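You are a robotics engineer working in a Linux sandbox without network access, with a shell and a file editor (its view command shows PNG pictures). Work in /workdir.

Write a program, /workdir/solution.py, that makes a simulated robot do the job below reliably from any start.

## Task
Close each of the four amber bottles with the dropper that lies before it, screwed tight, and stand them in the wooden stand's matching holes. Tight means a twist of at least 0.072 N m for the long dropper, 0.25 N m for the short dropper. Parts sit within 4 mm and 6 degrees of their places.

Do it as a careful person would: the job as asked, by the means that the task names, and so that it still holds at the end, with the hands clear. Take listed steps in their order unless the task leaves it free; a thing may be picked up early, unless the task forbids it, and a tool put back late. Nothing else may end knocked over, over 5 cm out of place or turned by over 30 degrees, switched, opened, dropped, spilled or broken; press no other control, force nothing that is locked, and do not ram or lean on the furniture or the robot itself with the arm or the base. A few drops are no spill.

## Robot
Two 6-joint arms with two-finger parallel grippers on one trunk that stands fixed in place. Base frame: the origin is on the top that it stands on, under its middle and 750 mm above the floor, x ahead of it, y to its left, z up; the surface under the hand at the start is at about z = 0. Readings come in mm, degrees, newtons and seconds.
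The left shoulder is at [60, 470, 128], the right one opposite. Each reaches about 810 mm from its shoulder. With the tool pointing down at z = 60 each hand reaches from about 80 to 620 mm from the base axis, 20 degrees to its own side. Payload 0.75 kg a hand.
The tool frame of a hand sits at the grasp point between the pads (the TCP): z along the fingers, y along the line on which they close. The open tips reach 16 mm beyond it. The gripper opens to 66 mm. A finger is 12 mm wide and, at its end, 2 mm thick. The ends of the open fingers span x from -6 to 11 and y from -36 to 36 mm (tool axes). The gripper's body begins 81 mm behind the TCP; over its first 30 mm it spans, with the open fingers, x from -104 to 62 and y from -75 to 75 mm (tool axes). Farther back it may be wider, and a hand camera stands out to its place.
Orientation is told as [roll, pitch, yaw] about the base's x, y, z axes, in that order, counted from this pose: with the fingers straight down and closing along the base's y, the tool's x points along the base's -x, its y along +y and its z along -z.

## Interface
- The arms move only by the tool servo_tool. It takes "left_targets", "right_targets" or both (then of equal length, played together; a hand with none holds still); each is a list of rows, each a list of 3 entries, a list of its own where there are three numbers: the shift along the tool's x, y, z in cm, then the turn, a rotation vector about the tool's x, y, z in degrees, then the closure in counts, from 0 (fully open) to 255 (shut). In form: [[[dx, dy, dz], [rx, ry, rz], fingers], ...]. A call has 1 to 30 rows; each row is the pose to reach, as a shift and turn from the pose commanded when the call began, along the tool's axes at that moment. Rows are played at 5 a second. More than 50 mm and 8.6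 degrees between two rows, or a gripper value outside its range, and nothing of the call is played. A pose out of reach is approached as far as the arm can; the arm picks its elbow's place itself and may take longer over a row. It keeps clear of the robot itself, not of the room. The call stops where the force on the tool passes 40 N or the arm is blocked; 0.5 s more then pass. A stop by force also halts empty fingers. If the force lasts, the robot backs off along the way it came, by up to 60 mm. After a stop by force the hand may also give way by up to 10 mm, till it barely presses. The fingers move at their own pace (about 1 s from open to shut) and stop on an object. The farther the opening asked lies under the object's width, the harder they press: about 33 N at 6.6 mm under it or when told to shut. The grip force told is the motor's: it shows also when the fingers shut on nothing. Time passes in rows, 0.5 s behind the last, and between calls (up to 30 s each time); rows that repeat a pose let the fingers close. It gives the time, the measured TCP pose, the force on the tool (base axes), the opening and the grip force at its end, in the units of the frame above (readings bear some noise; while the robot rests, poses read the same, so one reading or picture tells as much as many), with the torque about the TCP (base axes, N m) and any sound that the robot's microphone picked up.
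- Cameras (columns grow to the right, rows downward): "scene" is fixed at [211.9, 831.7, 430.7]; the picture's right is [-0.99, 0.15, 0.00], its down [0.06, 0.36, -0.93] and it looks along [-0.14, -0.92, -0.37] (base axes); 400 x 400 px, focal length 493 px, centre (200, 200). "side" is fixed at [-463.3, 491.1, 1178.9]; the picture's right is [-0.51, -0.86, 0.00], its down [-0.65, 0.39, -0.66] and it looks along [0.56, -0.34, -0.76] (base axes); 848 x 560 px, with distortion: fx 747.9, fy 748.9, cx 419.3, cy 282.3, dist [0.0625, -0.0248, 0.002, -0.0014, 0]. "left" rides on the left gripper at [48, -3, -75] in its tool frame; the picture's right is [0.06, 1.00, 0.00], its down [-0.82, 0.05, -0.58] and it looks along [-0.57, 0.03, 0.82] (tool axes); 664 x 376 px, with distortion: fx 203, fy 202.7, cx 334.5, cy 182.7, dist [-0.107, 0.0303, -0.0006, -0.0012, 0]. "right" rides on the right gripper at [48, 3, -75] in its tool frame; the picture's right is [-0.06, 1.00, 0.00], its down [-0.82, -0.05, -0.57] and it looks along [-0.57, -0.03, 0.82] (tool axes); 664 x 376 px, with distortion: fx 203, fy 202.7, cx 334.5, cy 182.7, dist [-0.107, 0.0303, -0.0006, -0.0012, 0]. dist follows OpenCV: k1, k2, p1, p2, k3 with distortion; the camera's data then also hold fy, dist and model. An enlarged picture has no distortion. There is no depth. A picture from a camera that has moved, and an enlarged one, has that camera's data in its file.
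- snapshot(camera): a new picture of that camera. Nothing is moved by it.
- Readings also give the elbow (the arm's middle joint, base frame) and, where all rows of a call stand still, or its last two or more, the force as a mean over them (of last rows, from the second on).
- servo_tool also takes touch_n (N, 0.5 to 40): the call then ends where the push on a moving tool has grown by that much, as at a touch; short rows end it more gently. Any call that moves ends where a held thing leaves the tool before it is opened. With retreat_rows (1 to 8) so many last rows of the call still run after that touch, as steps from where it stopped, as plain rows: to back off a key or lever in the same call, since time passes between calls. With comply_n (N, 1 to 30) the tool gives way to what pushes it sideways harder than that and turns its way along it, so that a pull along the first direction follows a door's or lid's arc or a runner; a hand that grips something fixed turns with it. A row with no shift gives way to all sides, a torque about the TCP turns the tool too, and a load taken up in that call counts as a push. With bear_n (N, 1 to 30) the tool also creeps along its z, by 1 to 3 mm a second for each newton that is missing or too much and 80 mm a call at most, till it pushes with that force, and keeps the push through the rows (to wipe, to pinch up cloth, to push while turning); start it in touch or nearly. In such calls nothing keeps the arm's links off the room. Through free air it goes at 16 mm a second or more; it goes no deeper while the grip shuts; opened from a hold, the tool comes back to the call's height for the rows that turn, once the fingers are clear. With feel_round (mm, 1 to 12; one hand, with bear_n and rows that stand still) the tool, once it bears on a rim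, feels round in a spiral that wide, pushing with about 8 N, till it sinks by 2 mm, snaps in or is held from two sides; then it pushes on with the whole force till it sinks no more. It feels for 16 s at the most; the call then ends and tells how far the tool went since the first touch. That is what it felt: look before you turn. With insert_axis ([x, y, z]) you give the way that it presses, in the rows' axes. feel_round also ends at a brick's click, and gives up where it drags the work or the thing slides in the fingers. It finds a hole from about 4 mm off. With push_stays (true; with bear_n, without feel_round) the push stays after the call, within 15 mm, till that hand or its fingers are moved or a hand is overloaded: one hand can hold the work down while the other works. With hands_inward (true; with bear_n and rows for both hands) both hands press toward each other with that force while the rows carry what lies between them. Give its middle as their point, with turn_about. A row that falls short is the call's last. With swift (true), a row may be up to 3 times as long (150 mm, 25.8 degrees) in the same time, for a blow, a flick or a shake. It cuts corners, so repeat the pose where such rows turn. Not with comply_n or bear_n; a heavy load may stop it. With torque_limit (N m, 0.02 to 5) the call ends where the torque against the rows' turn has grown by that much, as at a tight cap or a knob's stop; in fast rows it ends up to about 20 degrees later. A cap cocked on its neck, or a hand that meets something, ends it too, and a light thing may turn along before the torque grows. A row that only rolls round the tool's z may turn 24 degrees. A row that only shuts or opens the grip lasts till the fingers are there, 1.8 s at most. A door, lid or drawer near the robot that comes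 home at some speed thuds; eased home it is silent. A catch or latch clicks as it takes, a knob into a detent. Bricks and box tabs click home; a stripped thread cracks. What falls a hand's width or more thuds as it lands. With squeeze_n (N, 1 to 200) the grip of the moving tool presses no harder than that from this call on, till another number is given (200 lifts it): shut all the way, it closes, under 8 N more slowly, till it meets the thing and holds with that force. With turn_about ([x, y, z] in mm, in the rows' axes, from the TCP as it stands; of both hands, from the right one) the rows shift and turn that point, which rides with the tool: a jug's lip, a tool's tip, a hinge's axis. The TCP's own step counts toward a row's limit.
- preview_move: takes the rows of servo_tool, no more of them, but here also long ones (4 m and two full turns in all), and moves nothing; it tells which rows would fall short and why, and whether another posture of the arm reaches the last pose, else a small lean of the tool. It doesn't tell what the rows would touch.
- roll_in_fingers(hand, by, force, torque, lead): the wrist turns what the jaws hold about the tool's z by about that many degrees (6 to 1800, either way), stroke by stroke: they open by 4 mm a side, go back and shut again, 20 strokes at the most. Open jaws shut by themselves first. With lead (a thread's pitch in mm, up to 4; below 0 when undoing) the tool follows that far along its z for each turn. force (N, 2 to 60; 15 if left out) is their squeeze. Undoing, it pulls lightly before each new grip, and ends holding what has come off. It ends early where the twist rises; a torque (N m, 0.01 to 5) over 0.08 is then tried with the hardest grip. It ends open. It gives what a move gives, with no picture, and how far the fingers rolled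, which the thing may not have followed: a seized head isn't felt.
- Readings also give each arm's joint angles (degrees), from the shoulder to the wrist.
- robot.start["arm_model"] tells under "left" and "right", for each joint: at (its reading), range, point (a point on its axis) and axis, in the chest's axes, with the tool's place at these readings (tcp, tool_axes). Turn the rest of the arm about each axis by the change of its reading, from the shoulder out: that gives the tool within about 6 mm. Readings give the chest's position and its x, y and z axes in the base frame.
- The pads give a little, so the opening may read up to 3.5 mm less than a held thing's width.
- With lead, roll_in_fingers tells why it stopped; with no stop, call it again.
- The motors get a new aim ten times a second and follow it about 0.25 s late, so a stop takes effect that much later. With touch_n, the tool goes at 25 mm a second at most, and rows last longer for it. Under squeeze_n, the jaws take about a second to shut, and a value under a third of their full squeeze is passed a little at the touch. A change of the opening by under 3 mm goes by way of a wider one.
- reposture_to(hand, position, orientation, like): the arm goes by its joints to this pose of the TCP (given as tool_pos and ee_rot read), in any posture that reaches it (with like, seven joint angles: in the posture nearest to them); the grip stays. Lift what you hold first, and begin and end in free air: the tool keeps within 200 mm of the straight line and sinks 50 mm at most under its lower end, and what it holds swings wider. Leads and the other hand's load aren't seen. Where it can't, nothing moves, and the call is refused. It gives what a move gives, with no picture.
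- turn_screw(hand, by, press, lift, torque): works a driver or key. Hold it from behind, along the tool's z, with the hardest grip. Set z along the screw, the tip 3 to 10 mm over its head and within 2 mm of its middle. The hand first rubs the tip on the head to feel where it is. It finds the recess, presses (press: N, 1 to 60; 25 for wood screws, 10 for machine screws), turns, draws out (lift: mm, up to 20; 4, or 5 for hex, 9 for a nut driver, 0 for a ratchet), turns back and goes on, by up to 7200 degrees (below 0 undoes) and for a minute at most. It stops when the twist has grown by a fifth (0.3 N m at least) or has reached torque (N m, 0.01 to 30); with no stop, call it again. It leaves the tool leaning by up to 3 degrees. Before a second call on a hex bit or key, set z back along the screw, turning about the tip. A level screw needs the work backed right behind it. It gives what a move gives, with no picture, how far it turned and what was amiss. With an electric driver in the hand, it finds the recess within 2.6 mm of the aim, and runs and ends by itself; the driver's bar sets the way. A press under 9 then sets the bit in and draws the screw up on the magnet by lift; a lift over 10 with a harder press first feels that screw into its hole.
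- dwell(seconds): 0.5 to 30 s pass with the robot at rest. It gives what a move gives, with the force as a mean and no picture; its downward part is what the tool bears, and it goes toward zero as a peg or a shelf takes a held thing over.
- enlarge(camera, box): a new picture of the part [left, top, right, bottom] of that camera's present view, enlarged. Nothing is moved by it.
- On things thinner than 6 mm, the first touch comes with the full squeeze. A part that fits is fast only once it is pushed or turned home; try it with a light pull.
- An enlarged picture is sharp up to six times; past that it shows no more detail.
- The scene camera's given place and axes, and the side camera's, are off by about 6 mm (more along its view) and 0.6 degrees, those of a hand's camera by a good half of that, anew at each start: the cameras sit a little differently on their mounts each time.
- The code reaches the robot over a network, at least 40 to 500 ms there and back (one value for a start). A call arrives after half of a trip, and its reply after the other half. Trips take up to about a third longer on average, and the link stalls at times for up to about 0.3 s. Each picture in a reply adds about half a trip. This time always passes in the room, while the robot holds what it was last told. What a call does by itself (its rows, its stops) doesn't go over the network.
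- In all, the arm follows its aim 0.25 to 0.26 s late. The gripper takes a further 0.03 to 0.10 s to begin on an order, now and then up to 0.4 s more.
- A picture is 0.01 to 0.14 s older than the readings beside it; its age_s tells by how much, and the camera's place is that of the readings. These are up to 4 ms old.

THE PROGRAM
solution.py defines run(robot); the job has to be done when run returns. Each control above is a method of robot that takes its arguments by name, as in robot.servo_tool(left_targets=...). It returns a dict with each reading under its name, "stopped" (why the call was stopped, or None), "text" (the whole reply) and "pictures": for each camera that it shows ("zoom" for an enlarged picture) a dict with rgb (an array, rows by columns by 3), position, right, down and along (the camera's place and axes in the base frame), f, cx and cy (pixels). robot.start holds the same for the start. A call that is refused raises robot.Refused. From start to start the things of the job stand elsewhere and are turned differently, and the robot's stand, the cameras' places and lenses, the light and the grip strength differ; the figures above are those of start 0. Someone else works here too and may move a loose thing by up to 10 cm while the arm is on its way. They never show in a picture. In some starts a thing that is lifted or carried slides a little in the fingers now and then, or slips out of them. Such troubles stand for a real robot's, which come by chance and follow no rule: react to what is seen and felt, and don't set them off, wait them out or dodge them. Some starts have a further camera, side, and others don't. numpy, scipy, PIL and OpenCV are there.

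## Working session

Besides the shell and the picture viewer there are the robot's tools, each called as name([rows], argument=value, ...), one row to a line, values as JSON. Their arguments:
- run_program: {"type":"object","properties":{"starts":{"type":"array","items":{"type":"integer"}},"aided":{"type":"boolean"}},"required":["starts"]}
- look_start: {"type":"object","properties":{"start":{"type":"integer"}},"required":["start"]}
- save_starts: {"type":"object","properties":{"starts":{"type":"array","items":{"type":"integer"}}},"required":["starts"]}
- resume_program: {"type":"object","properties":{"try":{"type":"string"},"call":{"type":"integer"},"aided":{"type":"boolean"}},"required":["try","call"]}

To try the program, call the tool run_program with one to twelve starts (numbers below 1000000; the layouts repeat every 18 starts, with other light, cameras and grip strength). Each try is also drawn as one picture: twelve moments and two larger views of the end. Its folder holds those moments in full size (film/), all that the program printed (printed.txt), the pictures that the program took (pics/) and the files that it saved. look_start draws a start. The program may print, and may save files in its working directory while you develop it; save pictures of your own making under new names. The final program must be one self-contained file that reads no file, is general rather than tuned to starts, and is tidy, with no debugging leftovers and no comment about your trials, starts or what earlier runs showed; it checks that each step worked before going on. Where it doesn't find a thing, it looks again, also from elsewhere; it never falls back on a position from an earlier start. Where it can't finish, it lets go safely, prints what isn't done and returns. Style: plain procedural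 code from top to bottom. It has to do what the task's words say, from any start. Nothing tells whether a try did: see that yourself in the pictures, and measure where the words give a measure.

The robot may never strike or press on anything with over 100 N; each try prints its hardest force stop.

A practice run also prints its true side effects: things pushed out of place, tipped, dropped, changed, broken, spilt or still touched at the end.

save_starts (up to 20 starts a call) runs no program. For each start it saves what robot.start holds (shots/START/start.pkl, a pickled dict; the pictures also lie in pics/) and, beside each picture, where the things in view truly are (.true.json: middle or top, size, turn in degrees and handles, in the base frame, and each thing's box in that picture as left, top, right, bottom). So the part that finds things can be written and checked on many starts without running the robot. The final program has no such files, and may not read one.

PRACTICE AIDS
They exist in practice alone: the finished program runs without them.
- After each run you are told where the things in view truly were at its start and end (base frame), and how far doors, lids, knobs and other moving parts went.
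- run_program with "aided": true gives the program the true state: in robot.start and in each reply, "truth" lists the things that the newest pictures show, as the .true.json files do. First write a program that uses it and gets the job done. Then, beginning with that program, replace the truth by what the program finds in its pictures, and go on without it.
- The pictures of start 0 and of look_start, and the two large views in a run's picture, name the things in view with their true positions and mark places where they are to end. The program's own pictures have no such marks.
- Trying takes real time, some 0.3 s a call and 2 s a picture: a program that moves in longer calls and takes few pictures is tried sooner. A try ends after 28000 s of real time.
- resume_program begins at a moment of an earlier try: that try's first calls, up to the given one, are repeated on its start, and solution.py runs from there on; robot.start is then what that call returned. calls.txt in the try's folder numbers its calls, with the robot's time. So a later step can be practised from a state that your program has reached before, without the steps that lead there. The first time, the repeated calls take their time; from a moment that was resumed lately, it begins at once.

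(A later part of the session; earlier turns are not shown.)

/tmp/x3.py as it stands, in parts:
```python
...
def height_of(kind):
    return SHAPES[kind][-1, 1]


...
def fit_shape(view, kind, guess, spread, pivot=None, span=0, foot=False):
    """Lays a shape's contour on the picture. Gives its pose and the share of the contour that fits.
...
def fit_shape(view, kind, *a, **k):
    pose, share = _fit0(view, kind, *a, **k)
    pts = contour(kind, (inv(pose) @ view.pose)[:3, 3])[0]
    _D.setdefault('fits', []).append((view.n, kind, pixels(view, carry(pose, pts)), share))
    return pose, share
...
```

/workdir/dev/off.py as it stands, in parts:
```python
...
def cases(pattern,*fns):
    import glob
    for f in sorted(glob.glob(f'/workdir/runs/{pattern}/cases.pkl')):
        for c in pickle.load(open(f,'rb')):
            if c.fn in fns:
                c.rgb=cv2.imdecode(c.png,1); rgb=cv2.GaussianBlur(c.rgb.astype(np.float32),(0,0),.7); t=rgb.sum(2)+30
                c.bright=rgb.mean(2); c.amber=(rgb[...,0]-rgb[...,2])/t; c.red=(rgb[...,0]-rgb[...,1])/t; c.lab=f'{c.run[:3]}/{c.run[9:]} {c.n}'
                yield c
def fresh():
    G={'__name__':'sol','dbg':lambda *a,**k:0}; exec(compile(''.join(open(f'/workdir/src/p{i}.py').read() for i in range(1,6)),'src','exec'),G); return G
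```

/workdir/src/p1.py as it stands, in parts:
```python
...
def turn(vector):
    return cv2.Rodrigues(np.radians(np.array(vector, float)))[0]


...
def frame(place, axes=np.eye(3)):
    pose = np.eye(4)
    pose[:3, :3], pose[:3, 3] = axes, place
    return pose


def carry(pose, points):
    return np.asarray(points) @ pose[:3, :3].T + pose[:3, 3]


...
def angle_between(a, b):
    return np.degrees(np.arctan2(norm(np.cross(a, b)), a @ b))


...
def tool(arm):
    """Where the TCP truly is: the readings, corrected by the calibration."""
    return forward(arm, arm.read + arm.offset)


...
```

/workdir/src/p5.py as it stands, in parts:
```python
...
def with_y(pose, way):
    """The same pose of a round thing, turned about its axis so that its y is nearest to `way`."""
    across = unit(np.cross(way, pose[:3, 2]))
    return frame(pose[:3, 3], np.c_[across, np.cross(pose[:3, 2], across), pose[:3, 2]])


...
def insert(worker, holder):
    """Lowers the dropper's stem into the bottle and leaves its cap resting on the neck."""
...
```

```bash
cd /workdir && cat src/p4.py
```

```text
# ---------------------------------------------------------------- keeping clear

def hand_points(arm, opening):
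    """Points on the gripper and on what it holds, in the tool frame."""
    points = [[x * (4.7 + 0.17 * back), side * (opening / 2 + out * (3 + 0.53 * back)), TIPS - back]
              for back in (0, 10, 20, 35, 50, 65, 80) for x in (-1, 1) for side in (-1, 1) for out in (0, 1)]
    for xs, ys, zs in (((-22, 22), range(-75, 76, 25), (-81, -105)), ((36, 62), (-15, 15), (-60, -90)),
                       ((-104, -65), (-21, 21), (-105, -145)), ((-30, 30), (-35, 35), (-150, -HAND))):
        points += [[x, y, z] for x in xs for y in ys for z in zs]
    if arm.load and arm.load.kind == 'cap':
        points += list(carry(arm.hold, [-arm.load.stem * Z, height_of('cap') * Z]))
    elif arm.load:
        points += list(carry(arm.hold, radius_of(arm.load.kind) * np.array([X, Y, -X, -Y])))
    return np.array(points)


def posts(skip=None):
    """What stands on the table, as upright cylinders: x, y, radius and top."""
    found = [[0, 0, 58, 70], [-15, 0, 40, 900]] + [[*arm.shoulder[:2], 55, 170] for arm in world.arms]
    for thing in world.things:
        if thing is skip or not thing.on_table:
            continue
        if thing.kind == 'cap':
            found += [[*carry(thing.pose, along * Z)[:2], 10.5, 21] for along in (8, 20, 32)]
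            found += [[*carry(thing.pose, -along * Z)[:2], 4, 14] for along in np.arange(5, thing.stem, 8)]
        else:
            found.append([*thing.pose[:2, 3], radius_of(thing.kind), thing.pose[2, 3] + top_of(thing)])
    return np.array(found)


def clearance(arm, poses, opening, skip=None):
    """How near the hand comes to the things, to the other hand and to the cluttered back of the table."""
    points = np.vstack([carry(pose, hand_points(arm, opening)) for pose in poses])
    cylinders = posts(skip)
    beside = norm(points[:, None, :2] - cylinders[:, :2], axis=2) - cylinders[:, 2]
    nearest = np.maximum(beside, points[:, 2:] - cylinders[:, 3]).min()
    left = points[points[:, 1] > -90]
    for behind, height in ((0, 130), (15, 185), (65, 300)):
        nearest = np.maximum(world.far_edge + behind - left[:, 0], left[:, 2] - height).min(initial=nearest)
    mate = carry(tool(other(arm)), hand_points(other(arm), other(arm).width))
    return min(nearest, norm(points[::3, None] - mate, axis=2).min() - 15)


def travel(arm, pose):
    """Moves through free air, by way of a high pose near the shoulder if the direct way is not clear."""
    start, end = arm.read + arm.offset, joints_for(arm, pose)
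    if np.abs(end - start).max() < 1.5:
        return

    def high(q):
        return np.array([q[0], -4, 84, q[3], np.clip(q[4] + (q[1] + q[2] - 80) * np.cos(np.radians(q[3])), 25, 120), q[5]])

    routes, gaps = [[start, end], [start, high((start + end) / 2), end], [start, high(start), high(end), end]], []
    for route in routes:
        path = [q for a, b in zip(route, route[1:]) for q in np.linspace(a, b, 12)]
        gaps.append(min(clearance(arm, [forward(arm, q) for q in path[1:-1]], arm.width), 15))
        if gaps[-1] == 15:
            break
    dbg('travel', arm.name, np.array(gaps), start, end, when=gaps[0] < 15)
    swing(arm, *[forward(arm, q) for q in routes[int(np.argmax(gaps))][1:]])


# ---------------------------------------------------------------- picking up and putting down

PINCH_OPENING = 38


def grasp_pose(thing, plan):
    """The tool's pose for pinching a thing from above: a bottle's neck or cap, or a dropper's collar."""
    lean = np.radians(plan.lean)
    if thing.kind == 'cap':
        point, azimuth = carry(thing.pose, COLLAR / 2 * Z), bearing(-thing.pose[:3, 2]) + plan.swerve
        depth = (6.8 - 4.7 * np.sin(lean)) / np.cos(lean)
    else:
        point = carry(thing.pose, (height_of(thing.kind) - (4 if thing.dropper else 6.5)) * Z)
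        azimuth, depth = plan.outward + plan.swerve, 6
    return frame(point, pointing(azimuth, 90 - plan.lean)) @ frame((depth - TIPS) * Z)


def lift_for(thing):
    """How far a thing must be raised to pass over the others."""
    return 25 + max([60] + [top_of(rest) for rest in world.things
                            if rest is not thing and rest.on_table and rest.kind != 'cap' and not rest.placed])


def grasp_plans(arm, thing):
    """The swerves and leans with which the arm reaches a thing, those with the most room round the hand first."""
    plans, outward = [], bearing(thing.pose[:3, 3] - arm.shoulder)
    swerves, cost = ((0, -14, 14), 0.8) if thing.kind == 'cap' else (range(-150, 151, 15), 0.01)
    for swerve in swerves:
        for lean in (0, 10, 20, 30):
            plan = SimpleNamespace(outward=outward, swerve=swerve, lean=lean)
            pose = grasp_pose(thing, plan)
            if within_reach(arm, pose, 3) and within_reach(arm, raised(pose, lift_for(thing) + 10), 3):
                room = clearance(arm, [pose], PINCH_OPENING, skip=thing)
                failures = sum(angle_between(pose[:3, 0], axes[:, 0]) < 8 for axes in thing.blocked)
                plan.merit = min(room, 18) - 0.15 * lean - cost * abs(swerve) - 6 * failures
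                plans.append(plan)
    return sorted(plans, key=lambda plan: -plan.merit)


def sight(arm, thing):
    """Takes the pose of a thing on the table anew from a close picture."""
    if thing.kind == 'cap':
        kind, spread = 'cap', [2, 6, 6, 6, 1.5]
        guess = lying(middle_of(thing), bearing(-thing.pose[:3, 2]), thing.stem)
    elif thing.dropper:
        kind, spread, guess = 'cap', [6, 6, 2, 0.5, 0.5], cap_on(thing, frame(thing.pose[:3, 3]))
    else:
        kind, spread, guess = thing.kind, [6, 6, 2, 0.3, 0.3], standing(thing.pose[:3, 3])
    view = look_at(arm, carry(guess, [[0, 0, 0], [0, 0, height_of(kind)]]), radius_of(kind) + 14)
    pose, share = fit_shape(view, kind, guess, spread, span=14)
    if kind != thing.kind:
        pose = pose @ inv(cap_on(thing, np.eye(4)))
    dbg('sight', thing.kind, share, pose[:3, 3] - thing.pose[:3, 3], check(thing, pose))
    if share < (0.55 if kind == 'cap' else 0.4):
        thing.missing = True
        raise Trouble(f'the {thing.name} is not where it was')
    thing.pose = pose


def centred(hold, height):
    """A round thing's pose in the tool frame after flat fingers have closed on it at a height on its axis."""
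    axis = unit(hold[:3, 2] * [1, 0, 1])
    return frame(carry(hold, height * Z) * [1, 0, 1], np.c_[np.cross(Y, axis), Y, axis]) @ frame(-height * Z)


def grip(arm, thing, pose, height):
    """Shuts the fingers on a thing that has the given pose, at a height on its axis."""
    arm.load, arm.hold, thing.on_table = thing, centred(inv(tool(arm)) @ pose, height), False
    fingers(arm, 0)
    dbg('gripped', arm.name, arm.width)


def let_go(arm, opening=PINCH_OPENING):
    arm.load = None
    fingers(arm, opening)


def held(arm):
    return tool(arm) @ arm.hold


def from_side(arm):
    """Whether the arm holds a bottle by its body."""
    return bool(arm.load) and arm.load.kind != 'cap' and abs(arm.hold[0, 2]) > 0.8


def sight_held(arm):
    """Takes the pose of the thing in a hand anew if it has slid or turned in the fingers."""
    thing = arm.load
    if thing.kind == 'cap' or from_side(arm):
        kind, part = thing.kind, np.eye(4)
    elif thing.tight:
        kind, part = 'cap', cap_on(thing, np.eye(4))
    else:
        return
    ends = [[0, 0, 0], [0, 0, height_of(kind)]]
    view = look_at(arm, carry(held(arm) @ part, ends + [[0, 0, -20]]), radius_of(kind) + 8)
    slide = slide_of(view, kind, held(arm) @ part)
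    dbg('slide', arm.name, thing.kind, float(slide), arm.width, check(thing, held(arm)))
    if slide > 2.5:
        arm.hold = arm.hold @ frame(-(slide + 1) * Z)
    if from_side(arm):
        guess = held(arm)
        pose, share = fit_shape(view, kind, guess, [1.5, 0.5, 2, 1, 2], pivot=inv(arm.hold)[2, 3])
        dbg('held', arm.name, share, (inv(guess) @ pose)[:3, 3], turn_of((inv(guess) @ pose)[:3, :3]), check(arm.load, guess), check(arm.load, pose))
        if share > 0.6 and angle_between(pose[:3, 2], guess[:3, 2]) > 3.5:
            arm.hold = inv(tool(arm)) @ pose


def pick(arm, thing):
    """Picks a thing up from the table and lifts it over the others."""
    plans, lift = grasp_plans(arm, thing), lift_for(thing)
    if plans:
        travel(arm, raised(grasp_pose(thing, plans[0]), lift))
    for plan in plans:
        grasp = grasp_pose(thing, plan)
        if allowed(arm, raised(grasp, lift), grasp):
            break
    else:
        raise Trouble(f'the {thing.name} is out of reach')
    dbg('pick', arm.name, thing.kind, plan.swerve, plan.lean, plan.merit)
    if plan is not plans[0]:
        travel(arm, raised(grasp, lift))
    if thing.kind == 'cap' or thing.dropper:
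        fingers(arm, PINCH_OPENING)
        glide(arm, raised(grasp, 55))
        sight(arm, thing)
    else:
        fingers(arm, OPEN)
        glide(arm, frame(max(30 - 1.5 * plan.lean, 0) * unit(grasp[:3, 0] * [1, 1, 0])) @ raised(grasp, 45))
        sight(arm, thing)
        fingers(arm, PINCH_OPENING)
    grasp = grasp_pose(thing, plan)
    over = raised(grasp, 40 if thing.kind != 'cap' and thing.dropper else 24)
    glide(arm, over)
    settle(arm, over, 2)
    if all(glide(arm, raised(grasp, 0.3), stride=10) > 6 for _ in range(2)):
        thing.missing = True
        thing.blocked.append(grasp[:3, :3])
        raise Trouble(f'something is in the way of the fingers at the {thing.name}')
    settle(arm, grasp)
    dbg('at grasp', (inv(grasp) @ tool(arm))[:3, 3], check(thing))
    grip(arm, thing, thing.pose, COLLAR / 2 if thing.kind == 'cap' else height_of(thing.kind) - 6)
    glide(arm, raised(grasp, lift), stride=20)
    if thing.kind != 'cap':
        sight_held(arm)


def upright(arm, place, height, azimuth):
    """The tool pose that holds a bottle upright with its point at `height` on a place."""
    lean = np.degrees(np.arctan2(-arm.hold[0, 2], -arm.hold[2, 2]))
    return frame(place, pointing(azimuth, 90 - lean)) @ frame(-carry(arm.hold, height * Z))


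def set_down(arm):
    """Puts the held thing on a free spot that both hands reach."""
    thing, cylinders = arm.load, posts()
    spots = [np.array([x, y, 0]) for x in range(150, 311, 20) for y in range(-60, 41, 20)
             if all(norm([x, y] - mate.shoulder[:2]) < 530 for mate in world.arms)]
    spot = max(spots, key=lambda spot: min((norm(cylinders[:, :2] - spot[:2], axis=1) - cylinders[:, 2]).min(), 80)
               - norm(spot - [220, -10, 0]) / 20)

    def on_spot():
        if thing.kind == 'cap':
            return lying(spot - thing.stem / 2 * X, 0, thing.stem) @ inv(arm.hold)
        return upright(arm, spot, 0, bearing(spot - arm.shoulder))

    travel(arm, raised(on_spot(), lift_for(thing)))
    sight_held(arm)
    glide(arm, raised(on_spot(), 18))
    touch_down(arm, raised(on_spot(), 18), lambda: tool(arm)[2, 3])
    dbg('set down', held(arm)[:3, 3] - spot, check(thing, held(arm)))
    thing.pose, thing.on_table = held(arm) if thing.kind == 'cap' else standing(held(arm)[:3, 3]), True
    let_go(arm)
    glide(arm, raised(tool(arm), 70), stride=20)
```

```bash
cd /workdir && cat src/p5.py
```

```text
# ---------------------------------------------------------------- closing a bottle

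BELOW_LIP = {'large': 43, 'slim': 39, 'squat': 39}  # where the holder grips
STROKE = 120  # the hand's roll to either side
TIGHT = {LONG_STEM: 0.072 + 0.12, SHORT_STEM: 0.25 + 0.07}  # N m: the twist asked for, and more for friction
COCKED = 8  # a cap that leans more than this does not sit on its thread
# Where a part is tried, one after the other, if it does not go in at once.
ASIDES = [radius * turn(angle * Z)[:, 0] for radius, angle in (
    (0, 0), (2.8, 0), (0, 0), (1.8, 180), (1.8, 90), (1.8, 270), (1.5, 0),
    (3.2, 180), (3.2, 60), (3.2, 300), (3.2, 120), (3.2, 240))]


def station(worker):
    """Where a bottle's lip is while it is being closed."""
    return np.array([250, 50 * worker.sign, 200])


def with_y(pose, way):
    """The same pose of a round thing, turned about its axis so that its y is nearest to `way`."""
    across = unit(np.cross(way, pose[:3, 2]))
    return frame(pose[:3, 3], np.c_[across, np.cross(pose[:3, 2], across), pose[:3, 2]])


def side_grasp(holder, kind, pose):
    """The holder's pose round the body of a bottle."""
    pose = with_y(pose, own_pose(holder, *WAIT)[:3, 1])
    return pose @ frame((height_of(kind) - BELOW_LIP[kind]) * Z, turn(90 * Y))


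def present(holder):
    """Brings the bottle in the holder's hand to the station, upright."""
    foot = frame(station(other(holder)) - height_of(holder.load.kind) * Z)
    glide(holder, with_y(foot, own_pose(holder, *WAIT)[:3, 1]) @ inv(holder.hold))


def hand_over(worker, holder):
    """The holder takes the bottle's body from the side while the worker holds its neck."""
    bottle, lip = worker.load, station(worker)
    kind = bottle.kind
    travel(holder, own_pose(holder, *WAIT))
    fingers(holder, OPEN)
    travel(worker, upright(worker, lip, height_of(kind), bearing(lip - worker.shoulder)))
    pose = held(worker)
    for back, spread in ((70, [5, 5, 5, 2, 2]), (30, [1.5, 3, 1.5, 0.5, 0.5])):
        glide(holder, side_grasp(holder, kind, pose) @ frame(-back * Z))
        view = look_at(holder, carry(pose, [[0, 0, 0], [0, 0, height_of(kind)]]), radius_of(kind) + 14)
        pose, share = fit_shape(view, kind, with_y(pose, tool(holder)[:3, 1]), spread, span=12 if back > 50 else 0)
        dbg('side', share, pose[:3, 3] - held(worker)[:3, 3], check(bottle, pose))
        if share < 0.3:
            raise Trouble(f'the {holder.name} hand does not see the {bottle.name}')
    grasp = side_grasp(holder, kind, pose)
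    glide(holder, grasp, stride=15)
    settle(holder, grasp, 1.5)
    mismatch = carry(held(worker), height_of(kind) * Z) - carry(pose, height_of(kind) * Z)
    mismatch[2] = min(mismatch[2], 0)  # a bottle that hangs lower than the worker knows has slid in its fingers
    world.mismatch = world.mismatch_above = mismatch
    grip(holder, bottle, pose, height_of(kind) - BELOW_LIP[kind])
    let_go(worker)
    glide(worker, raised(tool(worker), 45))
    stand_by(holder)


def presented(holder):
    """The pose of the holder's bottle as the worker must take it, since the two arms' errors differ."""
    return frame(world.mismatch) @ held(holder)


def over_neck(worker, pose, kind, gap):
    """The worker's pose that holds the dropper on a bottle's axis, its collar `gap` over the lip."""
    cap = with_y(pose, pointing(-20 * worker.sign, 0, 180)[:, 1]) @ frame((height_of(kind) + gap) * Z)
    return cap @ inv(worker.hold)


def line_up(worker, holder, first):
    """Measures where the stem is beside the bottle's axis, corrects for it and tells how far off it was.

    Each hand's camera tells that across its own line of sight, so the errors of the two arms drop out.
    The first look, with the whole stem in view, also tells how the dropper leans in the fingers.
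    """
    kind, cap, axis = holder.load.kind, held(worker), held(holder)[:3, 2]
    length = worker.load.stem - 9 if first else 11
    ends, lip = carry(cap, [[0, 0, -2], [0, 0, -length]]), height_of(kind) * Z
    ways, gaps = [axis], [[0, 0]]
    for arm, shift, spread in ((holder, -world.mismatch, 1.5), (worker, np.zeros(3), 5)):
        guess = with_y(frame(shift) @ presented(holder), tool(arm)[:3, 1])
        view = look_at(arm, np.vstack([ends + shift, carry(guess, lip - 36 * Z)]), radius_of(kind) + 4)
        bottle, share = fit_shape(view, kind, guess, [0.05, spread, spread, 0.02, 0.02], span=12 * (arm is worker))
        stem, clearness = (ends, 1) if arm is worker else fit_stem(
            view, ends + shift, 0.15 * length if first else 0, 13 if first else 5)
        mouth = carry(bottle, lip)
        ways.append(unit(np.cross(axis, mouth - view.pose[:3, 3])))
        gaps.append((stem - mouth) @ ways[-1])
        dbg(' stem', arm.name, share, float(clearness), gaps[-1], (inv(guess) @ bottle)[:3, 3])
        if share < 0.12 or clearness < (0.35 if first else 0.6):
            if first:
                raise Trouble('the stem and the neck are not seen clearly')
            gaps[-1] = [0, 0]
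    upper, lower = np.linalg.solve(ways, gaps).T
    if first:
        lean = np.degrees(np.cross(cap[:3, 2], unit(axis * (length - 2) + upper - lower)))
        worker.hold = worker.hold @ frame(-2 * Z, turn(lean @ cap[:3, :3])) @ frame(2 * Z)
    error = ends[0] - upper - carry(presented(holder), lip)
    world.mismatch = world.mismatch + error - (error @ axis) * axis
    dbg('line up', upper, lower, world.mismatch, collar_gap(worker, holder), true_gap())
    return max(norm(upper), norm(lower))


def collar_gap(worker, holder):
    return (inv(presented(holder)) @ held(worker))[2, 3] - height_of(holder.load.kind)


def seat(worker, holder):
    """Lowers the collar over the neck. If it stays on the lip, lifts it and tries a little to the side."""
    kind, gaps = holder.load.kind, []
    for aside in ASIDES:
        goal = over_neck(worker, frame(aside) @ presented(holder), kind, 4)
        glide(worker, goal, stride=8)
        settle(worker, goal, 0.8)
        dbg('over lip', aside[:2], collar_gap(worker, holder), true_gap())
        gaps.append(touch_down(worker, goal, lambda: collar_gap(worker, holder)))
        dbg('touched', gaps[-1], true_gap())
        if gaps[-1] < max(max(gaps) - 5, -RESTING - 1.5):
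            return
        glide(worker, raised(tool(worker), 11 - collar_gap(worker, holder)), stride=6)
    raise Trouble('the collar does not go over the neck')


def insert(worker, holder):
    """Lowers the dropper's stem into the bottle and leaves its cap resting on the neck."""
    bottle, dropper = holder.load, worker.load
    kind, stem = bottle.kind, dropper.stem
    stand_by(holder)
    sight_held(holder)
    if tool(worker)[2, 0] < 0.5:
        travel(worker, own_pose(worker, 250, 150, 260, -20, 90, 0))
    foot = frame(station(worker) - height_of(kind) * Z)
    travel(worker, over_neck(worker, foot, kind, stem + 30))
    sight_held(worker)
    if carry(held(worker), -stem * Z)[2] < station(worker)[2] + 22:
        glide(worker, over_neck(worker, foot, kind, stem + 30))
    present(holder)
    for gap, first in ((stem + 15, True), (27, False)):
        for _ in range(4):
            goal = over_neck(worker, presented(holder), kind, gap)
            glide(worker, goal, stride=12)
            if collar_gap(worker, holder) > gap + 7:
                raise Trouble('the stem has met the lip')
            settle(worker, goal, 1.5)
            if line_up(worker, holder, first) < 2.5:
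                break
        else:
            raise Trouble('the stem does not line up with the neck')
    seat(worker, holder)
    bottle.dropper, bottle.turned = dropper, 0
    let_go(worker)
    glide(worker, tool(worker) @ frame(-40 * Z), stride=15)
    dbg('released', true_gap())
    glide(worker, raised(tool(worker), 60))


def over_cap(worker, holder, angle, height=0):
    """The worker's pose from above, `height` over its place round the collar, its last joint at an angle."""
    cap = cap_on(holder.load, presented(holder))
    azimuth = bearing(cap[:3, 3] - worker.shoulder) - angle - worker.offset[5]
    return with_y(cap, pointing(azimuth)[:, 1]) @ frame((2 + TIPS + height) * Z, DOWN)


def reach_over(worker, holder):
    """Takes the worker's open hand over the neck of the bottle that the holder presents."""
    present(holder)
    world.mismatch = world.mismatch_above
    if tool(worker)[2, 0] > 0.5:
        glide(worker, over_cap(worker, holder, STROKE * worker.sign, 55))
    else:
        travel(worker, over_cap(worker, holder, np.clip(worker.read[5], -STROKE, STROKE), 55))


def sight_cap(worker, holder):
    """Takes the place of the cap on the held bottle anew. Tells whether it sits straight."""
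    guess = cap_on(holder.load, presented(holder))
    view = look_at(worker, carry(guess, [[0, 0, 0], [0, 0, height_of('cap')]]), 20)
    seen, share = fit_shape(view, 'cap', guess, [3, 3, 3, 3, 3], pivot=COLLAR / 2, span=12)
    straight = angle_between(seen[:3, 2], guess[:3, 2]) < COCKED
    dbg('cap', share, carry(seen, COLLAR / 2 * Z) - carry(guess, COLLAR / 2 * Z), angle_between(seen[:3, 2], guess[:3, 2]), true_gap())
    if share < 0.4:
        holder.load.dropper.missing, holder.load.dropper, holder.load.tight = True, None, False
        raise Trouble(f'the dropper is not on the {holder.load.name}')
    if straight:
        world.mismatch = world.mismatch + carry(seen, COLLAR / 2 * Z) - carry(guess, COLLAR / 2 * Z)
    return straight


def come_round(worker, holder, angle, height=0, opening=PINCH_OPENING):
    """Brings the open fingers round the collar, or lower. Tells whether a cap sits straight there."""
    fingers(worker, opening)
    roll(worker, angle)
    glide(worker, over_cap(worker, holder, angle, 45))
    straight = bool(holder.load.dropper) and sight_cap(worker, holder)
    goal = over_cap(worker, holder, angle, height)
    glide(worker, goal, stride=15)
    settle(worker, goal, 1.0)
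    return straight


def twist(arm):
    """The mean twist that a resting hand keeps up about its axis."""
    return np.mean([-tool(arm)[:3, 2] @ note(world.robot.dwell(seconds=0.5))[arm.name + '_torque'] for _ in range(4)])


def screw(worker, holder):
    """Turns the cap down from above, stroke by stroke, till it bears the twist that is asked for."""
    bottle, wanted = holder.load, TIGHT[holder.load.dropper.stem]
    reach_over(worker, holder)
    for _ in range(5):
        come_round(worker, holder, -STROKE)
        fingers(worker, 0, 15)
        reply = roll(worker, STROKE, pace=9, press=2.5, torque_limit=0.1)
        bottle.turned += worker.read[5] + STROKE
        dbg('stroke', bottle.turned, reply[worker.name + '_torque'][2], worker.width, true_gap())
        if reply['stopped']:
            break
    for _ in range(3):
        straight = come_round(worker, holder, -STROKE)
        fingers(worker, 0)
        for _ in range(10):
            reply = roll(worker, worker.read[5] + 2, pace=1)
            dbg(' tighten', worker.read[5], reply[worker.name + '_torque'][2], worker.width, reply[worker.name + '_grasp_force'], true_gap())
            if reply[worker.name + '_torque'][2] > wanted and twist(worker) > wanted:
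                dbg('TIGHT', straight, true_gap())
                bottle.tight = straight and bottle.turned > 360
                if bottle.tight:
                    return
                roll(worker, -STROKE - 40, pace=9)
                raise Trouble(f'the cap is jammed on the {bottle.name}')
    raise Trouble(f'the {bottle.name} does not get tight')


def take_back(worker, holder):
    """The worker takes the bottle from above, by its cap if that is tight, and the holder draws away."""
    bottle = holder.load
    if norm(tool(worker)[:3, 3] - over_cap(worker, holder, 0)[:3, 3]) > 25:
        reach_over(worker, holder)
    across = bearing(station(worker) - worker.shoulder)
    height = 0 if bottle.tight else RESTING + 5 - BELOW_LIP[bottle.kind]
    opening = PINCH_OPENING if bottle.tight else OPEN
    come_round(worker, holder, across, height, opening)
    grip(worker, bottle, presented(holder), height_of(bottle.kind) - 5 + height)
    let_go(holder, OPEN)
    glide(holder, tool(holder) @ frame(-60 * Z), stride=20)
    glide(holder, own_pose(holder, *WAIT))


# ---------------------------------------------------------------- the stand

def put_in_stand(arm, hole):
    """Stands the held bottle in a hole of the stand."""
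    bottle = arm.load

    def floor():
        return carry(world.stand, [HOLES[hole][1], 0, HOLE_FLOOR])

    def over_hole(height):
        return upright(arm, floor() + height * Z, 0, bearing(world.stand[:3, 0]))

    def see_hole(height):
        glide(arm, over_hole(height))
        view = look_at(arm, [floor() + 18 * Z], 65)
        pose, length = fit_stand(view, world.stand)
        dbg('stand', pose[:3, 3] - world.stand[:3, 3], length)
        if length < 100:
            glide(arm, over_hole(clear))
            find_stand(arm)
            raise Trouble('the stand has moved')
        move_stand(pose)
        pose, share = fit_shape(view, bottle.kind, held(arm), [4, 2, 0.05, 0.02, 0.02], foot=True)
        dbg('foot', share, pose[:3, 3] - held(arm)[:3, 3], pose[:3, 3] - floor(), true_foot(bottle, hole))
        if share > 0.6:
            arm.hold = inv(tool(arm)) @ pose

    clear = 20 + max([50] + [top_of(rest) for rest in world.things if rest.kind != 'cap' and rest.placed])
    travel(arm, over_hole(clear))
    sight_held(arm)
    see_hole(70)
    for aside in ASIDES[:1] + ASIDES[2:7]:
        see_hole(38)
        goal = frame(aside) @ over_hole(26)
        glide(arm, goal, stride=10)
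        settle(arm, goal, 0.8)
        dbg('over hole', true_foot(bottle, hole))
        level = touch_down(arm, goal, lambda: held(arm)[2, 3] - floor()[2], lowest=2)
        dbg('down', level, true_foot(bottle, hole))
        if level < 8:
            break
        glide(arm, raised(tool(arm), 25), stride=8)
    else:
        raise Trouble(f'the {bottle.name} does not go into its hole')
    bottle.pose, bottle.on_table = frame(floor()), True
    let_go(arm)
    glide(arm, over_hole(55), stride=15)
    sight(arm, bottle)
    dbg('stood', bottle.pose[:3, 3] - floor(), true_foot(bottle, hole))
    if norm(carry(bottle.pose, height_of(bottle.kind) * Z) - floor() - height_of(bottle.kind) * Z) > 7:
        raise Trouble(f'the {bottle.name} does not sit in its hole')
    bottle.placed = True
    glide(arm, over_hole(clear))


# ---------------------------------------------------------------- the job

def choose_worker(bottle, dropper):
    """The hand that has more room at both parts; the right one if even, since it also serves the stand."""
    def merit(arm):
        on_bottle, on_dropper = grasp_plans(arm, bottle), grasp_plans(arm, dropper)
        if not on_dropper:
            return -1000
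        return min(on_dropper[0].merit, on_bottle[0].merit if on_bottle else 0, 12) + 3 * (arm.name == 'right')

    return max(world.arms, key=merit)


def next_step(bottle, dropper, hole):
    """Does the one step that is due, going by where the bottle and its dropper are. True when all are done."""
    right = world.arms[1]
    carrier = next((arm for arm in world.arms if arm.load is bottle), None)
    if bottle.missing:
        find_again(bottle)
    elif dropper.missing:
        find_again(dropper)
    elif carrier is None:
        arm = right if bottle.tight else choose_worker(bottle, dropper)
        if not grasp_plans(arm, bottle):
            arm = other(arm)
        stand_by(other(arm))
        pick(arm, bottle)
    elif not from_side(carrier):
        if bottle.tight and carrier is right:
            put_in_stand(right, hole)
        elif bottle.tight or not grasp_plans(carrier, dropper):
            set_down(carrier)
        else:
            hand_over(carrier, other(carrier))
    elif other(carrier).load:
        insert(other(carrier), carrier)
    elif bottle.dropper and not bottle.tight:
        screw(other(carrier), carrier)
    elif bottle.tight or not grasp_plans(other(carrier), dropper):
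        take_back(other(carrier), carrier)
    else:
        stand_by(carrier)
        pick(other(carrier), dropper)
    return bottle.placed


def put_away():
    """Does one step toward empty hands. True when they are empty."""
    for arm in sorted(world.arms, key=from_side):
        if from_side(arm):
            take_back(other(arm), arm)
        elif arm.load:
            stand_by(other(arm))
            set_down(arm)
        else:
            continue
        return False
    return True


def draw_back():
    """Parts the hands and takes them clear after a step has failed."""
    for arm in sorted(world.arms, key=from_side):
        servo(arm, np.zeros((5, 2, 3)))
        if arm.load is None or (arm.load is other(arm).load and not from_side(arm)):
            level = abs(tool(arm)[2, 2]) < 0.5
            let_go(arm, max(arm.width, OPEN if level else PINCH_OPENING))
            if level:
                glide(arm, tool(arm) @ frame(-45 * Z), stride=15)
                continue
        if not from_side(arm):
            glide(arm, raised(tool(arm), np.clip(330 - tool(arm)[2, 3], 0, 110)), stride=15)
    return True


def persist(step, *parts):
    """Repeats a step till it tells that all is done, drawing back after each failure. False if it never does."""
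    failures, failed = 0, False
    for _ in range(40):
        try:
            if failed:
                draw_back()
            failed = False
            if step(*parts):
                return True
        except (Trouble, world.robot.Refused) as trouble:
            print(f'Trouble: {trouble}.')
            dbg('TROUBLE', trouble)
            failures, failed = failures + 1, True
            if failures > 4:
                break
    return False


def look_round():
    world.things = []
    world.pairs = find_things()
    find_stand(world.arms[1])
    return True


def withdraw():
    for arm in world.arms:
        park(arm)
    return True


def run(robot):
    get_ready(robot)
    if not (persist(withdraw) and persist(look_round)):
        print('Not done: no bottle is closed, since the things were not all found.')
        return
    for hole, (bottle, dropper) in enumerate(world.pairs):
        dbg('=====', hole, bottle.kind)
        if not persist(next_step, bottle, dropper, hole):
            print(f'Not done: the {bottle.name} is not closed and in its hole.')
            persist(draw_back)
            if not persist(put_away):
                print('Not done: the remaining bottles, since a hand could not put its load down.')
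                return
    persist(withdraw)
```

```bash
cd /workdir && cat dev/off.py dev/v3.py dev/v4.py dev/sub.py dev/build.sh dev/wrap.py
```

```text
# off.py: offline access to calibrated views of a run.  G,views = load(run)
import sys,pickle,io,contextlib,os,numpy as np,cv2
np.set_printoptions(precision=1,suppress=True,linewidth=200)
def program():
    G={'__name__':'sol'}; exec(compile(open('/workdir/solution.py').read(),'solution.py','exec'),G); return G
def load(run,G=None,upto=44):
    G=G or program(); log=pickle.load(open(f'/workdir/runs/{run}/log.pkl','rb'))
    G['_D']['proxy']=p=G['_Proxy'](None,log,upto); G['_D']['file']=io.StringIO()
    cache=f'/workdir/runs/{run}/world.pkl'; W=G['world']
    if os.path.exists(cache): W.__dict__.update(pickle.load(open(cache,'rb'))); W.robot=p
    else:
        G['get_ready'](p); G['survey']()
        for a in W.arms: a.views=None
        pickle.dump({k:v for k,v in W.__dict__.items() if k!='robot'},open(cache,'wb'))
    G['_D']['file']=None; G['_D']['fits']=[]
    return G,log
def at(G,log,n):
    "state after call n; returns the view if it is a picture"
    G['_D']['proxy'].log=log[:n+1]
    G['note'](next(e[2] for e in log[n::-1] if 'left_ee_rot' in e[2]))
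    return G['view_of'](n) if log[n][0]=='enlarge' else None
def draw(v,*sets):
    im=np.ascontiguousarray((255*(v.rgb[...,::-1]/255.)**.6).astype('uint8'))
    for uv,c in zip(sets,[(0,255,0),(255,0,255),(0,255,255),(255,255,0)]):
        for u in np.atleast_2d(uv): cv2.circle(im,tuple(np.clip(u+.5,-1e4,1e4).astype(int).tolist()),1,c,-1)
    return im
def outline(G,v,kind,pose):
    P=G['contour'](kind,(np.linalg.inv(pose)@v.pose)[:3,3])[0]; return G['pixels'](v,G['carry'](pose,P))[::3]
def cases(pattern,*fns):
    import glob
    for f in sorted(glob.glob(f'/workdir/runs/{pattern}/cases.pkl')):
        for c in pickle.load(open(f,'rb')):
            if c.fn in fns:
                c.rgb=cv2.imdecode(c.png,1); rgb=cv2.GaussianBlur(c.rgb.astype(np.float32),(0,0),.7); t=rgb.sum(2)+30
                c.bright=rgb.mean(2); c.amber=(rgb[...,0]-rgb[...,2])/t; c.red=(rgb[...,0]-rgb[...,1])/t; c.lab=f'{c.run[:3]}/{c.run[9:]} {c.n}'
                yield c
def fresh():
    G={'__name__':'sol','dbg':lambda *a,**k:0}; exec(compile(''.join(open(f'/workdir/src/p{i}.py').read() for i in range(1,6)),'src','exec'),G); return G
import sys,time; sys.path.insert(0,'dev')
from off import *
G=fresh(); globals().update({k:G[k] for k in 'frame Z inv carry fit_shape height_of turn_of norm with_y angle_between'.split()})
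cs=list(cases('01[24]*','hand_over')); print(len(cs))
def true_mid(c):
    T=[t for t in c.truth if 'size' in t and 'dropper bottle' in t['name'] and t['centre'][2]>100]; return np.array(T[0]['centre']),T[0]['tilt']
V={'old':(([5,5,5,2,2],[1.5,3,1.5,.5,.5]),None),'fixed':(([.05,5,5,2,.02],[.05,3,1.5,.5,.02]),6),'fixed+tilt':(([.05,5,5,2,.3],[.05,3,1.5,.5,.2]),6)}
out={k:[] for k in ['kin',*V]}; labs=[]
for a,b in zip(cs[::2],cs[1::2]):
    assert a.run==b.run and b.n==a.n+2
    h=height_of(a.kind); mid,tilt=true_mid(b); labs.append((a.lab,a.kind,a.arm.name,tilt))
    def rec(p,sh): e=carry(p,h/2*Z)-mid; return np.r_[e*[1,1 if a.arm.name=='right' else -1,1],angle_between(p[:3,2],Z),sh*100]
    out['kin'].append(rec(a.mate.held,1))
    for k,(sp,piv) in V.items():
        p=a.mate.held
        for c,s,span in ((a,sp[0],12),(b,sp[1],0)): p,sh=fit_shape(c,c.kind,with_y(p,c.arm.tool[:3,1]),s,pivot=None if piv is None else h-piv,span=span)
        out[k].append(rec(p,sh))
for k,v in out.items():
    v=np.array(v); print(k,'med',np.median(v,0),'sd',v.std(0),'max',np.abs(v).max(0),'minshare',v[:,4].min())
for i,l in enumerate(labs):
    if any(abs(out[k][i][1])>5.5 or abs(out[k][i][2])>5 for k in out) or l[3]>2: print(l,*[out[k][i] for k in out])
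import sys,time; sys.path.insert(0,'dev')
from off import *
G=fresh(); globals().update({k:G[k] for k in 'frame Z Y turn inv carry fit_shape height_of turn_of norm with_y angle_between BELOW_LIP'.split()})
cs=[c for c in cases('01[24]*','sight_held') if abs((inv(c.arm.tool)@c.guess)[0,2])>.8 and c.run!='014_start69' and c.run!='012_start35']; print(len(cs))
for spread in ([1.5,.5,2,1,2],[.5,.5,2,.3,5]):
  R=[]
  for c in cs:
    piv=height_of(c.kind)-BELOW_LIP[c.kind]
    hold=inv(c.arm.tool)@c.guess
    ideal=c.arm.tool@frame([0,0,0],turn(-90*Y))@frame(-piv*Z)
    row=[]
    for a in (0,-10,10):
        g=ideal@frame(piv*Z,turn(a*Y))@frame(-piv*Z)
        p,sh=fit_shape(c,c.kind,g,spread,pivot=piv); row+=[turn_of((inv(ideal)@p)[:3,:3])[1],sh*100]
    R.append(row+[turn_of((inv(ideal)@c.guess)[:3,:3])[1],c.kind=='large'])
  R=np.array(R)
  for k in (0,1): S=R[R[:,-1]==k]; print(spread,k,len(S),'med',np.median(S,0),'sd',S.std(0),'min',S.min(0),'max',S.max(0))
def sub(path, *pairs):
    path='/workdir/'+path; s=open(path).read()
    for a,b in pairs:
        if isinstance(a,tuple):
            i=s.index(a[0]); k=s.index(a[1],i) if a[1] else len(s); s=s[:i]+b+s[k:]
        else:
            assert s.count(a)==1,(path,a,s.count(a))
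            s=s.replace(a,b)
    open(path,'w').write(s)
#!/bin/bash
# build.sh [extra.py] ; RESUME="('run',n)" for resume ; FINAL=1 for the clean program
cd /workdir
if [ -n "$FINAL" ]; then cat src/p[0-9].py | grep -v '^ *dbg(' > solution.py; else
{ cat src/p[0-9].py $1; echo "_RESUME = ${RESUME:-None}"; cat dev/wrap.py; } > solution.py; fi
python3 -m py_compile solution.py


# ======== DEV WRAPPER (not part of the final program) ========
import pickle as _pk, os as _os, json as _js, glob as _gl, time as _tm, traceback as _tb
class _Proxy:
    def __init__(s, robot, old=None, upto=0, folder=None):
        s._r = robot; s.Refused = getattr(robot, 'Refused', Exception); s.log = []; s.old = old; s.upto = upto
        s.start = old[0][2] if old else robot.start
        s.log.append(('start', {}, s.start))
    def __getattr__(s, name):
        def call(**kw):
            n = len(s.log)
            if s.old and n <= s.upto:
                if s.old[n][0] != name: raise SystemExit(f'replay mismatch at {n}: {s.old[n][0]} vs {name}')
                s.log.append(s.old[n]); r = dict(s.old[n][2])
                if 'pictures' in r: r['pictures'] = {k: dict(p, rgb=cv2.imdecode(p['rgb'], 1)) for k, p in r['pictures'].items()}
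                return r
            if s._r is None: raise SystemExit('end of replay')
            r = getattr(s._r, name)(**kw)
            c = {k: v for k, v in r.items() if k != 'pictures'}
            if r.get('pictures'): c['pictures'] = {k: dict(p, rgb=cv2.imencode('.png', p['rgb'])[1]) for k, p in r['pictures'].items()}
            s.log.append((name, kw, c))
            if name == 'servo_tool' and r['stopped']: dbg('STOP', r['stopped'][:150])
            for l in r['text'].split('\n'):
                if 'sound' in l or 'heard' in l: dbg('SOUND', l[:150])
            _watch(r)
            return r
        return call
_D = dict(file=None, t0=_tm.time())
def dbg(*a, when=True):
    if not when: return
    p = _D['proxy']; clock = next((e[2]['clock'] for e in p.log[::-1] if 'clock' in e[2]), 0)
    with np.printoptions(precision=1, suppress=True, linewidth=200):
        print(f'[{len(p.log)-1} {clock:.0f}s]', *[round(x, 2) if isinstance(x, float) else x for x in a], file=_D['file'], flush=True)
def truth(word):
    p = _D['proxy']
    for e in p.log[::-1]:
        if e[2].get('truth') is not None: return [t for t in e[2]['truth'] if word in t['name']]
    return []
_fit0 = fit_shape
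def fit_shape(view, kind, *a, **k):
    pose, share = _fit0(view, kind, *a, **k)
    pts = contour(kind, (inv(pose) @ view.pose)[:3, 3])[0]
    _D.setdefault('fits', []).append((view.n, kind, pixels(view, carry(pose, pts)), share))
    return pose, share
_look0 = look
def look(arm, box):
    v = _look0(arm, box); v.n = len(_D['proxy'].log) - 1; return v
def view_of(n):
    p = _D['proxy']; name, kw, r = p.old[n]; pic = dict(r['pictures']['zoom']); pic['rgb'] = cv2.imdecode(pic['rgb'], 1)
    keep = world.robot; world.robot = SimpleNamespace(enlarge=lambda **k: dict(pictures=dict(zoom=pic)))
    v = _look0(world.arms[kw['camera'] == 'right'], kw['box']); world.robot = keep; v.n = n; v.rgb = pic['rgb']; return v
def all_truth(word):
    p = _D['proxy']; return list({tuple(t['centre']): t for e in (p.old or p.log) for t in e[2].get('truth') or [] if word in t['name']}.values())
def check(thing, pose=None):
    pose = thing.pose if pose is None else pose; cap = thing.kind == 'cap'
    T = [t for t in truth('dropper') if ('bottle' in t['name']) != cap]
    if not T: return ''
    def mid(t): return carry(pose, ((39.6 - t['size'][2] / 2) if cap else t['size'][2] / 2) * Z)
    t = min(T, key=lambda t: norm(mid(t) - t['centre'])); e = mid(t) - t['centre']
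    return f"<{t['name'][:5]} err {e.round(1)} tilt {angle_between(pose[:3, 2], Z):.1f}/{t['tilt']}" + (f" az {bearing(-pose[:3, 2]):.1f}/{(t['yaw'] + 270) % 360 - 180}>" if cap and t['tilt'] > 45 else '>')
def _lifted():
    T = [t for t in truth('dropper') if t['centre'][2] > 100]
    return next((t for t in T if 'bottle' in t['name']), None), next((t for t in T if 'bottle' not in t['name']), None)
def true_gap():
    b, d = _lifted()
    if not b or not d: return '<none>'
    g = d['centre'][2] + d['size'][2] / 2 - 39.6 - b['centre'][2] - b['size'][2] / 2
    return f"<gap {g:.1f} xy {np.subtract(d['centre'], b['centre'])[:2]} tilt {d['tilt']}/{b['tilt']} yaw {(b['yaw'] - d['yaw']) % 360:.0f}>"
def true_foot(bottle, hole):
    S = truth('stand'); T = truth('dropper bottle')
    if not S or not T: return '<none>'
    f = np.array(S[0]['centre']) * [1, 1, 0] - turn(S[0]['yaw'] * Z)[:, 0] * HOLES[hole][1] + HOLE_FLOOR * Z
    t = min(T, key=lambda t: norm((t['centre'] - f)[:2]))
    return f"<foot {t['centre'] - f - t['size'][2] / 2 * Z} tilt {t['tilt']}>"
def _watch(r):
    old = _D.setdefault('at', {})
    for t in r.get('truth') or []:
        if 'dropper' in t['name'] or 'stand' in t['name']:
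            key = (t['name'], t['size'][2]); near = old.setdefault(key, [])
            if t['centre'][2] < t['size'][2] / 2 + 2 and (t['centre'][2] < 16 or 'bottle' in t['name']) and all(norm(np.subtract(t['centre'], c)) > 8 for c in near):
                near.append(t['centre']); dbg('  T', t['name'], t['centre'], t['yaw'], t.get('tilt'), when=len(_D['proxy'].log) > 46)
_run0 = run
def run(robot):
    old, upto = None, 0
    if _RESUME: old, upto = _pk.load(open(f'/workdir/runs/{_RESUME[0]}/log.pkl', 'rb')), _RESUME[1]
    _D['proxy'] = p = _Proxy(robot, old, upto); _D['file'] = open('dbg.txt', 'w') if robot else None
    try: _run0(p)
    except Exception: dbg(_tb.format_exc()); print(_tb.format_exc()[-600:])
    finally:
        if robot: _pk.dump(p.log, open('log.pkl', 'wb')); _pk.dump(_D.get('fits', []), open('fits.pkl', 'wb')); dbg('real', _tm.time() - _D['t0'])
```

```bash
cd /workdir && cat dev/stats.py; python3 dev/stats.py 014; ls runs | tail -30
```

```text
import re,glob,sys
for f in sorted(glob.glob(f'/workdir/runs/{sys.argv[1]}*/dbg.txt')):
    out=[];n=0
    for l in open(f):
        l=l.strip(); w=l.split()
        if '=====' in l: out.append('|')
        if '] touched' in l: out.append(f'{float(w[3]):.0f}')
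        if '] released' in l: out.append('R'+(w[4][:-2] if len(w)>4 else ''))
        if '] stroke' in l: t=w[3]
        if '] TIGHT' in l: out.append(f't{float(t):.0f}')
        if '] down' in l: out.append(f'd{float(w[3]):.0f}')
        if 'TROUBLE' in l: out.append('!')
    print(f[23:-8],' '.join(out))
101 | -12 R-9 t447 d0 | -12 R-9 t427 d1 | -12 R-9 t432 d2 | -14 R-9 t436 d1
30 | -15 R-9 t452 d0 | ! -13 R-9 t431 d2 | -12 R-9 t439 d1 | -11 R-9 t443 d-0
36 | -11 R-9 t456 d-1 | -15 R-9 t427 d1 | -11 -2 -11 R-9 t447 d-1 | -12 R-9 t438 d1
56 | -11 -3 -13 R-9 t447 d0 | -15 R-9 t429 d-1 | -12 R-9 t431 d2 | -11 R-9 t441 d1
59 | -13 R-9 t447 d2 | -15 R-9 t434 d2 | -14 R-9 t434 d2 | -11 R-9 t446 d1
62 | -7 -6 -16 R-9 t445 d1 | -10 -1 -1 -10 R-9 t430 d3 | -15 R-10 t433 d2 | -11 R-9 t439 d2
64 | -10 -1 -11 R-9 t457 d-1 | -5 -5 -5 -5 -5 -14 R-9 t431 d2 | -12 R-9 t433 d-2 | -11 R-9 t449 d-1
69 | -10 -1 -2 -2 -11 R-9 t458 d2 | -14 R-9 t434 d2 | ! ! ! ! ! | -8 1 -8 R-9 t435 d2
70 | -14 R-9 t459 d-1 | -11 R-9 t442 d-0 | -9 0 -9 R-9 t444 d0 | -13 R-9 t437 d-0
72 | -14 R-9 t454 d0 | -15 R-9 t427 d3 | ! -11 -1 -2 -1 -10 R-9 t432 d0 | -11 R-9 t437 d-0
84 | -13 R-9 t442 d-0 | -14 R-9 t435 d2 | -13 R-9 t430 d1 | -10 -1 -10 R-9 t449 d-1
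91 | -12 R-9 t455 d0 | -15 R-9 t430 d1 | -11 R-9 t443 d2 | -10 -10 -10 -1 -1 -10 R-9 t442 d1
011_start13
011_start15
011_start2
011_start5
011_start8
012_start21
012_start24
012_start27
012_start29
012_start30
012_start32
012_start35
012_start36
012_start37
012_start40
012_start43
012_start49
013_start30
014_start101
014_start30
014_start36
014_start56
014_start59
014_start62
014_start64
014_start69
014_start70
014_start72
014_start84
014_start91
```

```bash
cd /workdir && python3 dev/tilts.py '01[24]' | cut -c1-220 | head -50; grep -n -E 'TROUBLE|SOUND|  T ' runs/012_start36/dbg.txt | cut -c1-200 | head -30
```

```text
012_start32 524 left short dropper [-4. -6. -1.] 2 2 z 295.3 w 20.1 turned 3
012_start35 84 left large dropper bottle [-6.  2.  1.] 1 10 z 198.3 w 16.5 turned 59
012_start36 213 right large dropper bottle [ -1.  -0. -25.] 0 1 z 195.5 w 10.1 turned 1
012_start36 219 right large dropper bottle [-4.  4.  2.] 2 3 z 165.6 w 10.5 turned 2
012_start36 220 right large dropper bottle [ 3. -5.  9.] 3 1 z 155.4 w 10.6 turned 2
014_start69 569 right squat dropper bottle [ 1. -0. -4.] 2 29 z 138.2 w 17.7 turned 2
014_start69 570 left squat dropper bottle [-1.  4. -4.] 29 15 z 170.2 w 16.6 turned 0
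26:[81 150s] TROUBLE the left hand lost the large bottle
65:[197 340s]   T large dropper bottle [232.0, -17.0, 56.0] 150.0 1
77:[220 379s] TROUBLE the right arm was stopped
92:[253 423s]   T wooden bottle stand [351.0, -352.0, 12.0] -90.0 0
100:[266 440s] TROUBLE the right arm was stopped
110:[287 468s]   T wooden bottle stand [353.0, -344.0, 12.0] -91.0 0
123:[310 498s] TROUBLE the right arm was stopped
133:[330 525s]   T wooden bottle stand [354.0, -336.0, 12.0] -91.0 0
144:[350 551s]   T wooden bottle stand [355.0, -328.0, 12.0] -91.0 0
155:[372 580s]   T wooden bottle stand [358.0, -320.0, 12.0] -93.0 0
159:[378 588s] TROUBLE the large bottle does not go into its hole
163:[391 609s]   T large dropper bottle [228.0, -31.0, 56.0] 146.0 0
211:[527 827s]   T slim dropper bottle [191.0, 41.0, 29.0] 123.0 1
298:[748 1168s]   T squat dropper bottle [192.0, 41.0, 29.0] 126.0 1
```

```bash
cd /workdir && cat > dev/v5.py <<'E'
import sys,time; sys.path.insert(0,'dev')
from off import *
G=fresh(); globals().update({k:G[k] for k in 'frame X Z turn inv carry fit_shape height_of turn_of norm with_y angle_between'.split()})
cs=list(cases('01[24]*','hand_over')); print(len(cs))
def true_mid(c):
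    T=[t for t in c.truth if 'size' in t and 'dropper bottle' in t['name'] and t['centre'][2]>100]; return np.array(T[0]['centre']),T[0]['tilt']
for sp in (([.05,5,5,5,.02],[.05,3,1.5,.5,.02]),([.05,5,5,5,.02],[.05,3,1.5,1.5,.02])):
  for rot,dz in ((0,0),(10,0),(-10,6)):
    R=[]
    for a,b in list(zip(cs[::2],cs[1::2]))[::2]:
        h=height_of(a.kind); mid,tilt=true_mid(b)
        if tilt>4: continue
        p=with_y(a.mate.held,a.arm.tool[:3,1])@frame((h-6+dz)*Z,turn(rot*X))@frame(-(h-6)*Z)
        for c,s,span in ((a,sp[0],12),(b,sp[1],0)): p,sh=fit_shape(c,c.kind,with_y(p,c.arm.tool[:3,1]),s,pivot=h-6,span=span)
        e=carry(p,h/2*Z)-mid; R.append(np.r_[e*[1,1 if a.arm.name=='right' else -1,1],angle_between(p[:3,2],Z),sh*100])
    v=np.array(R); print(rot,dz,'med',np.median(v,0),'sd',v.std(0),'max',np.abs(v).max(0),'minshare',np.sort(v[:,4])[:3])
E
time python3 dev/v5.py
```

```text
190
0 0 med [-0.8 -1.7  1.4  0.9 77.8] sd [3.  1.8 1.8 0.5 8.6] max [ 8.2  5.5  6.1  2.2 90.5] minshare [57.2 58.6 61.5]
10 0 med [-0.8 -1.7  1.4  0.9 77.6] sd [3.  1.8 1.8 0.5 8.6] max [ 8.2  5.5  6.1  2.2 90.5] minshare [57.2 58.6 61.5]
-10 6 med [-0.8 -1.7  1.4  0.9 77.7] sd [3.  1.8 1.8 0.5 8.6] max [ 8.2  5.5  6.1  2.2 90.5] minshare [57.2 58.6 62. ]
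0 0 med [-0.8 -1.7  1.4  0.9 78. ] sd [3.  1.8 1.8 0.5 8.9] max [ 8.2  5.5  6.1  2.1 90.5] minshare [56.6 58.6 59.6]
10 0 med [-0.8 -1.7  1.4  0.9 77.8] sd [3.  1.8 1.8 0.5 8.8] max [ 8.2  5.5  6.1  2.1 90.5] minshare [56.6 58.6 59.6]
-10 6 med [-0.8 -1.7  1.4  0.9 78. ] sd [3.  1.8 1.8 0.5 8.9] max [ 8.2  5.5  6.1  2.1 90.5] minshare [56.6 58.3 59.6]
real	1m44.970s
user	1m42.569s
sys	0m1.875s
```

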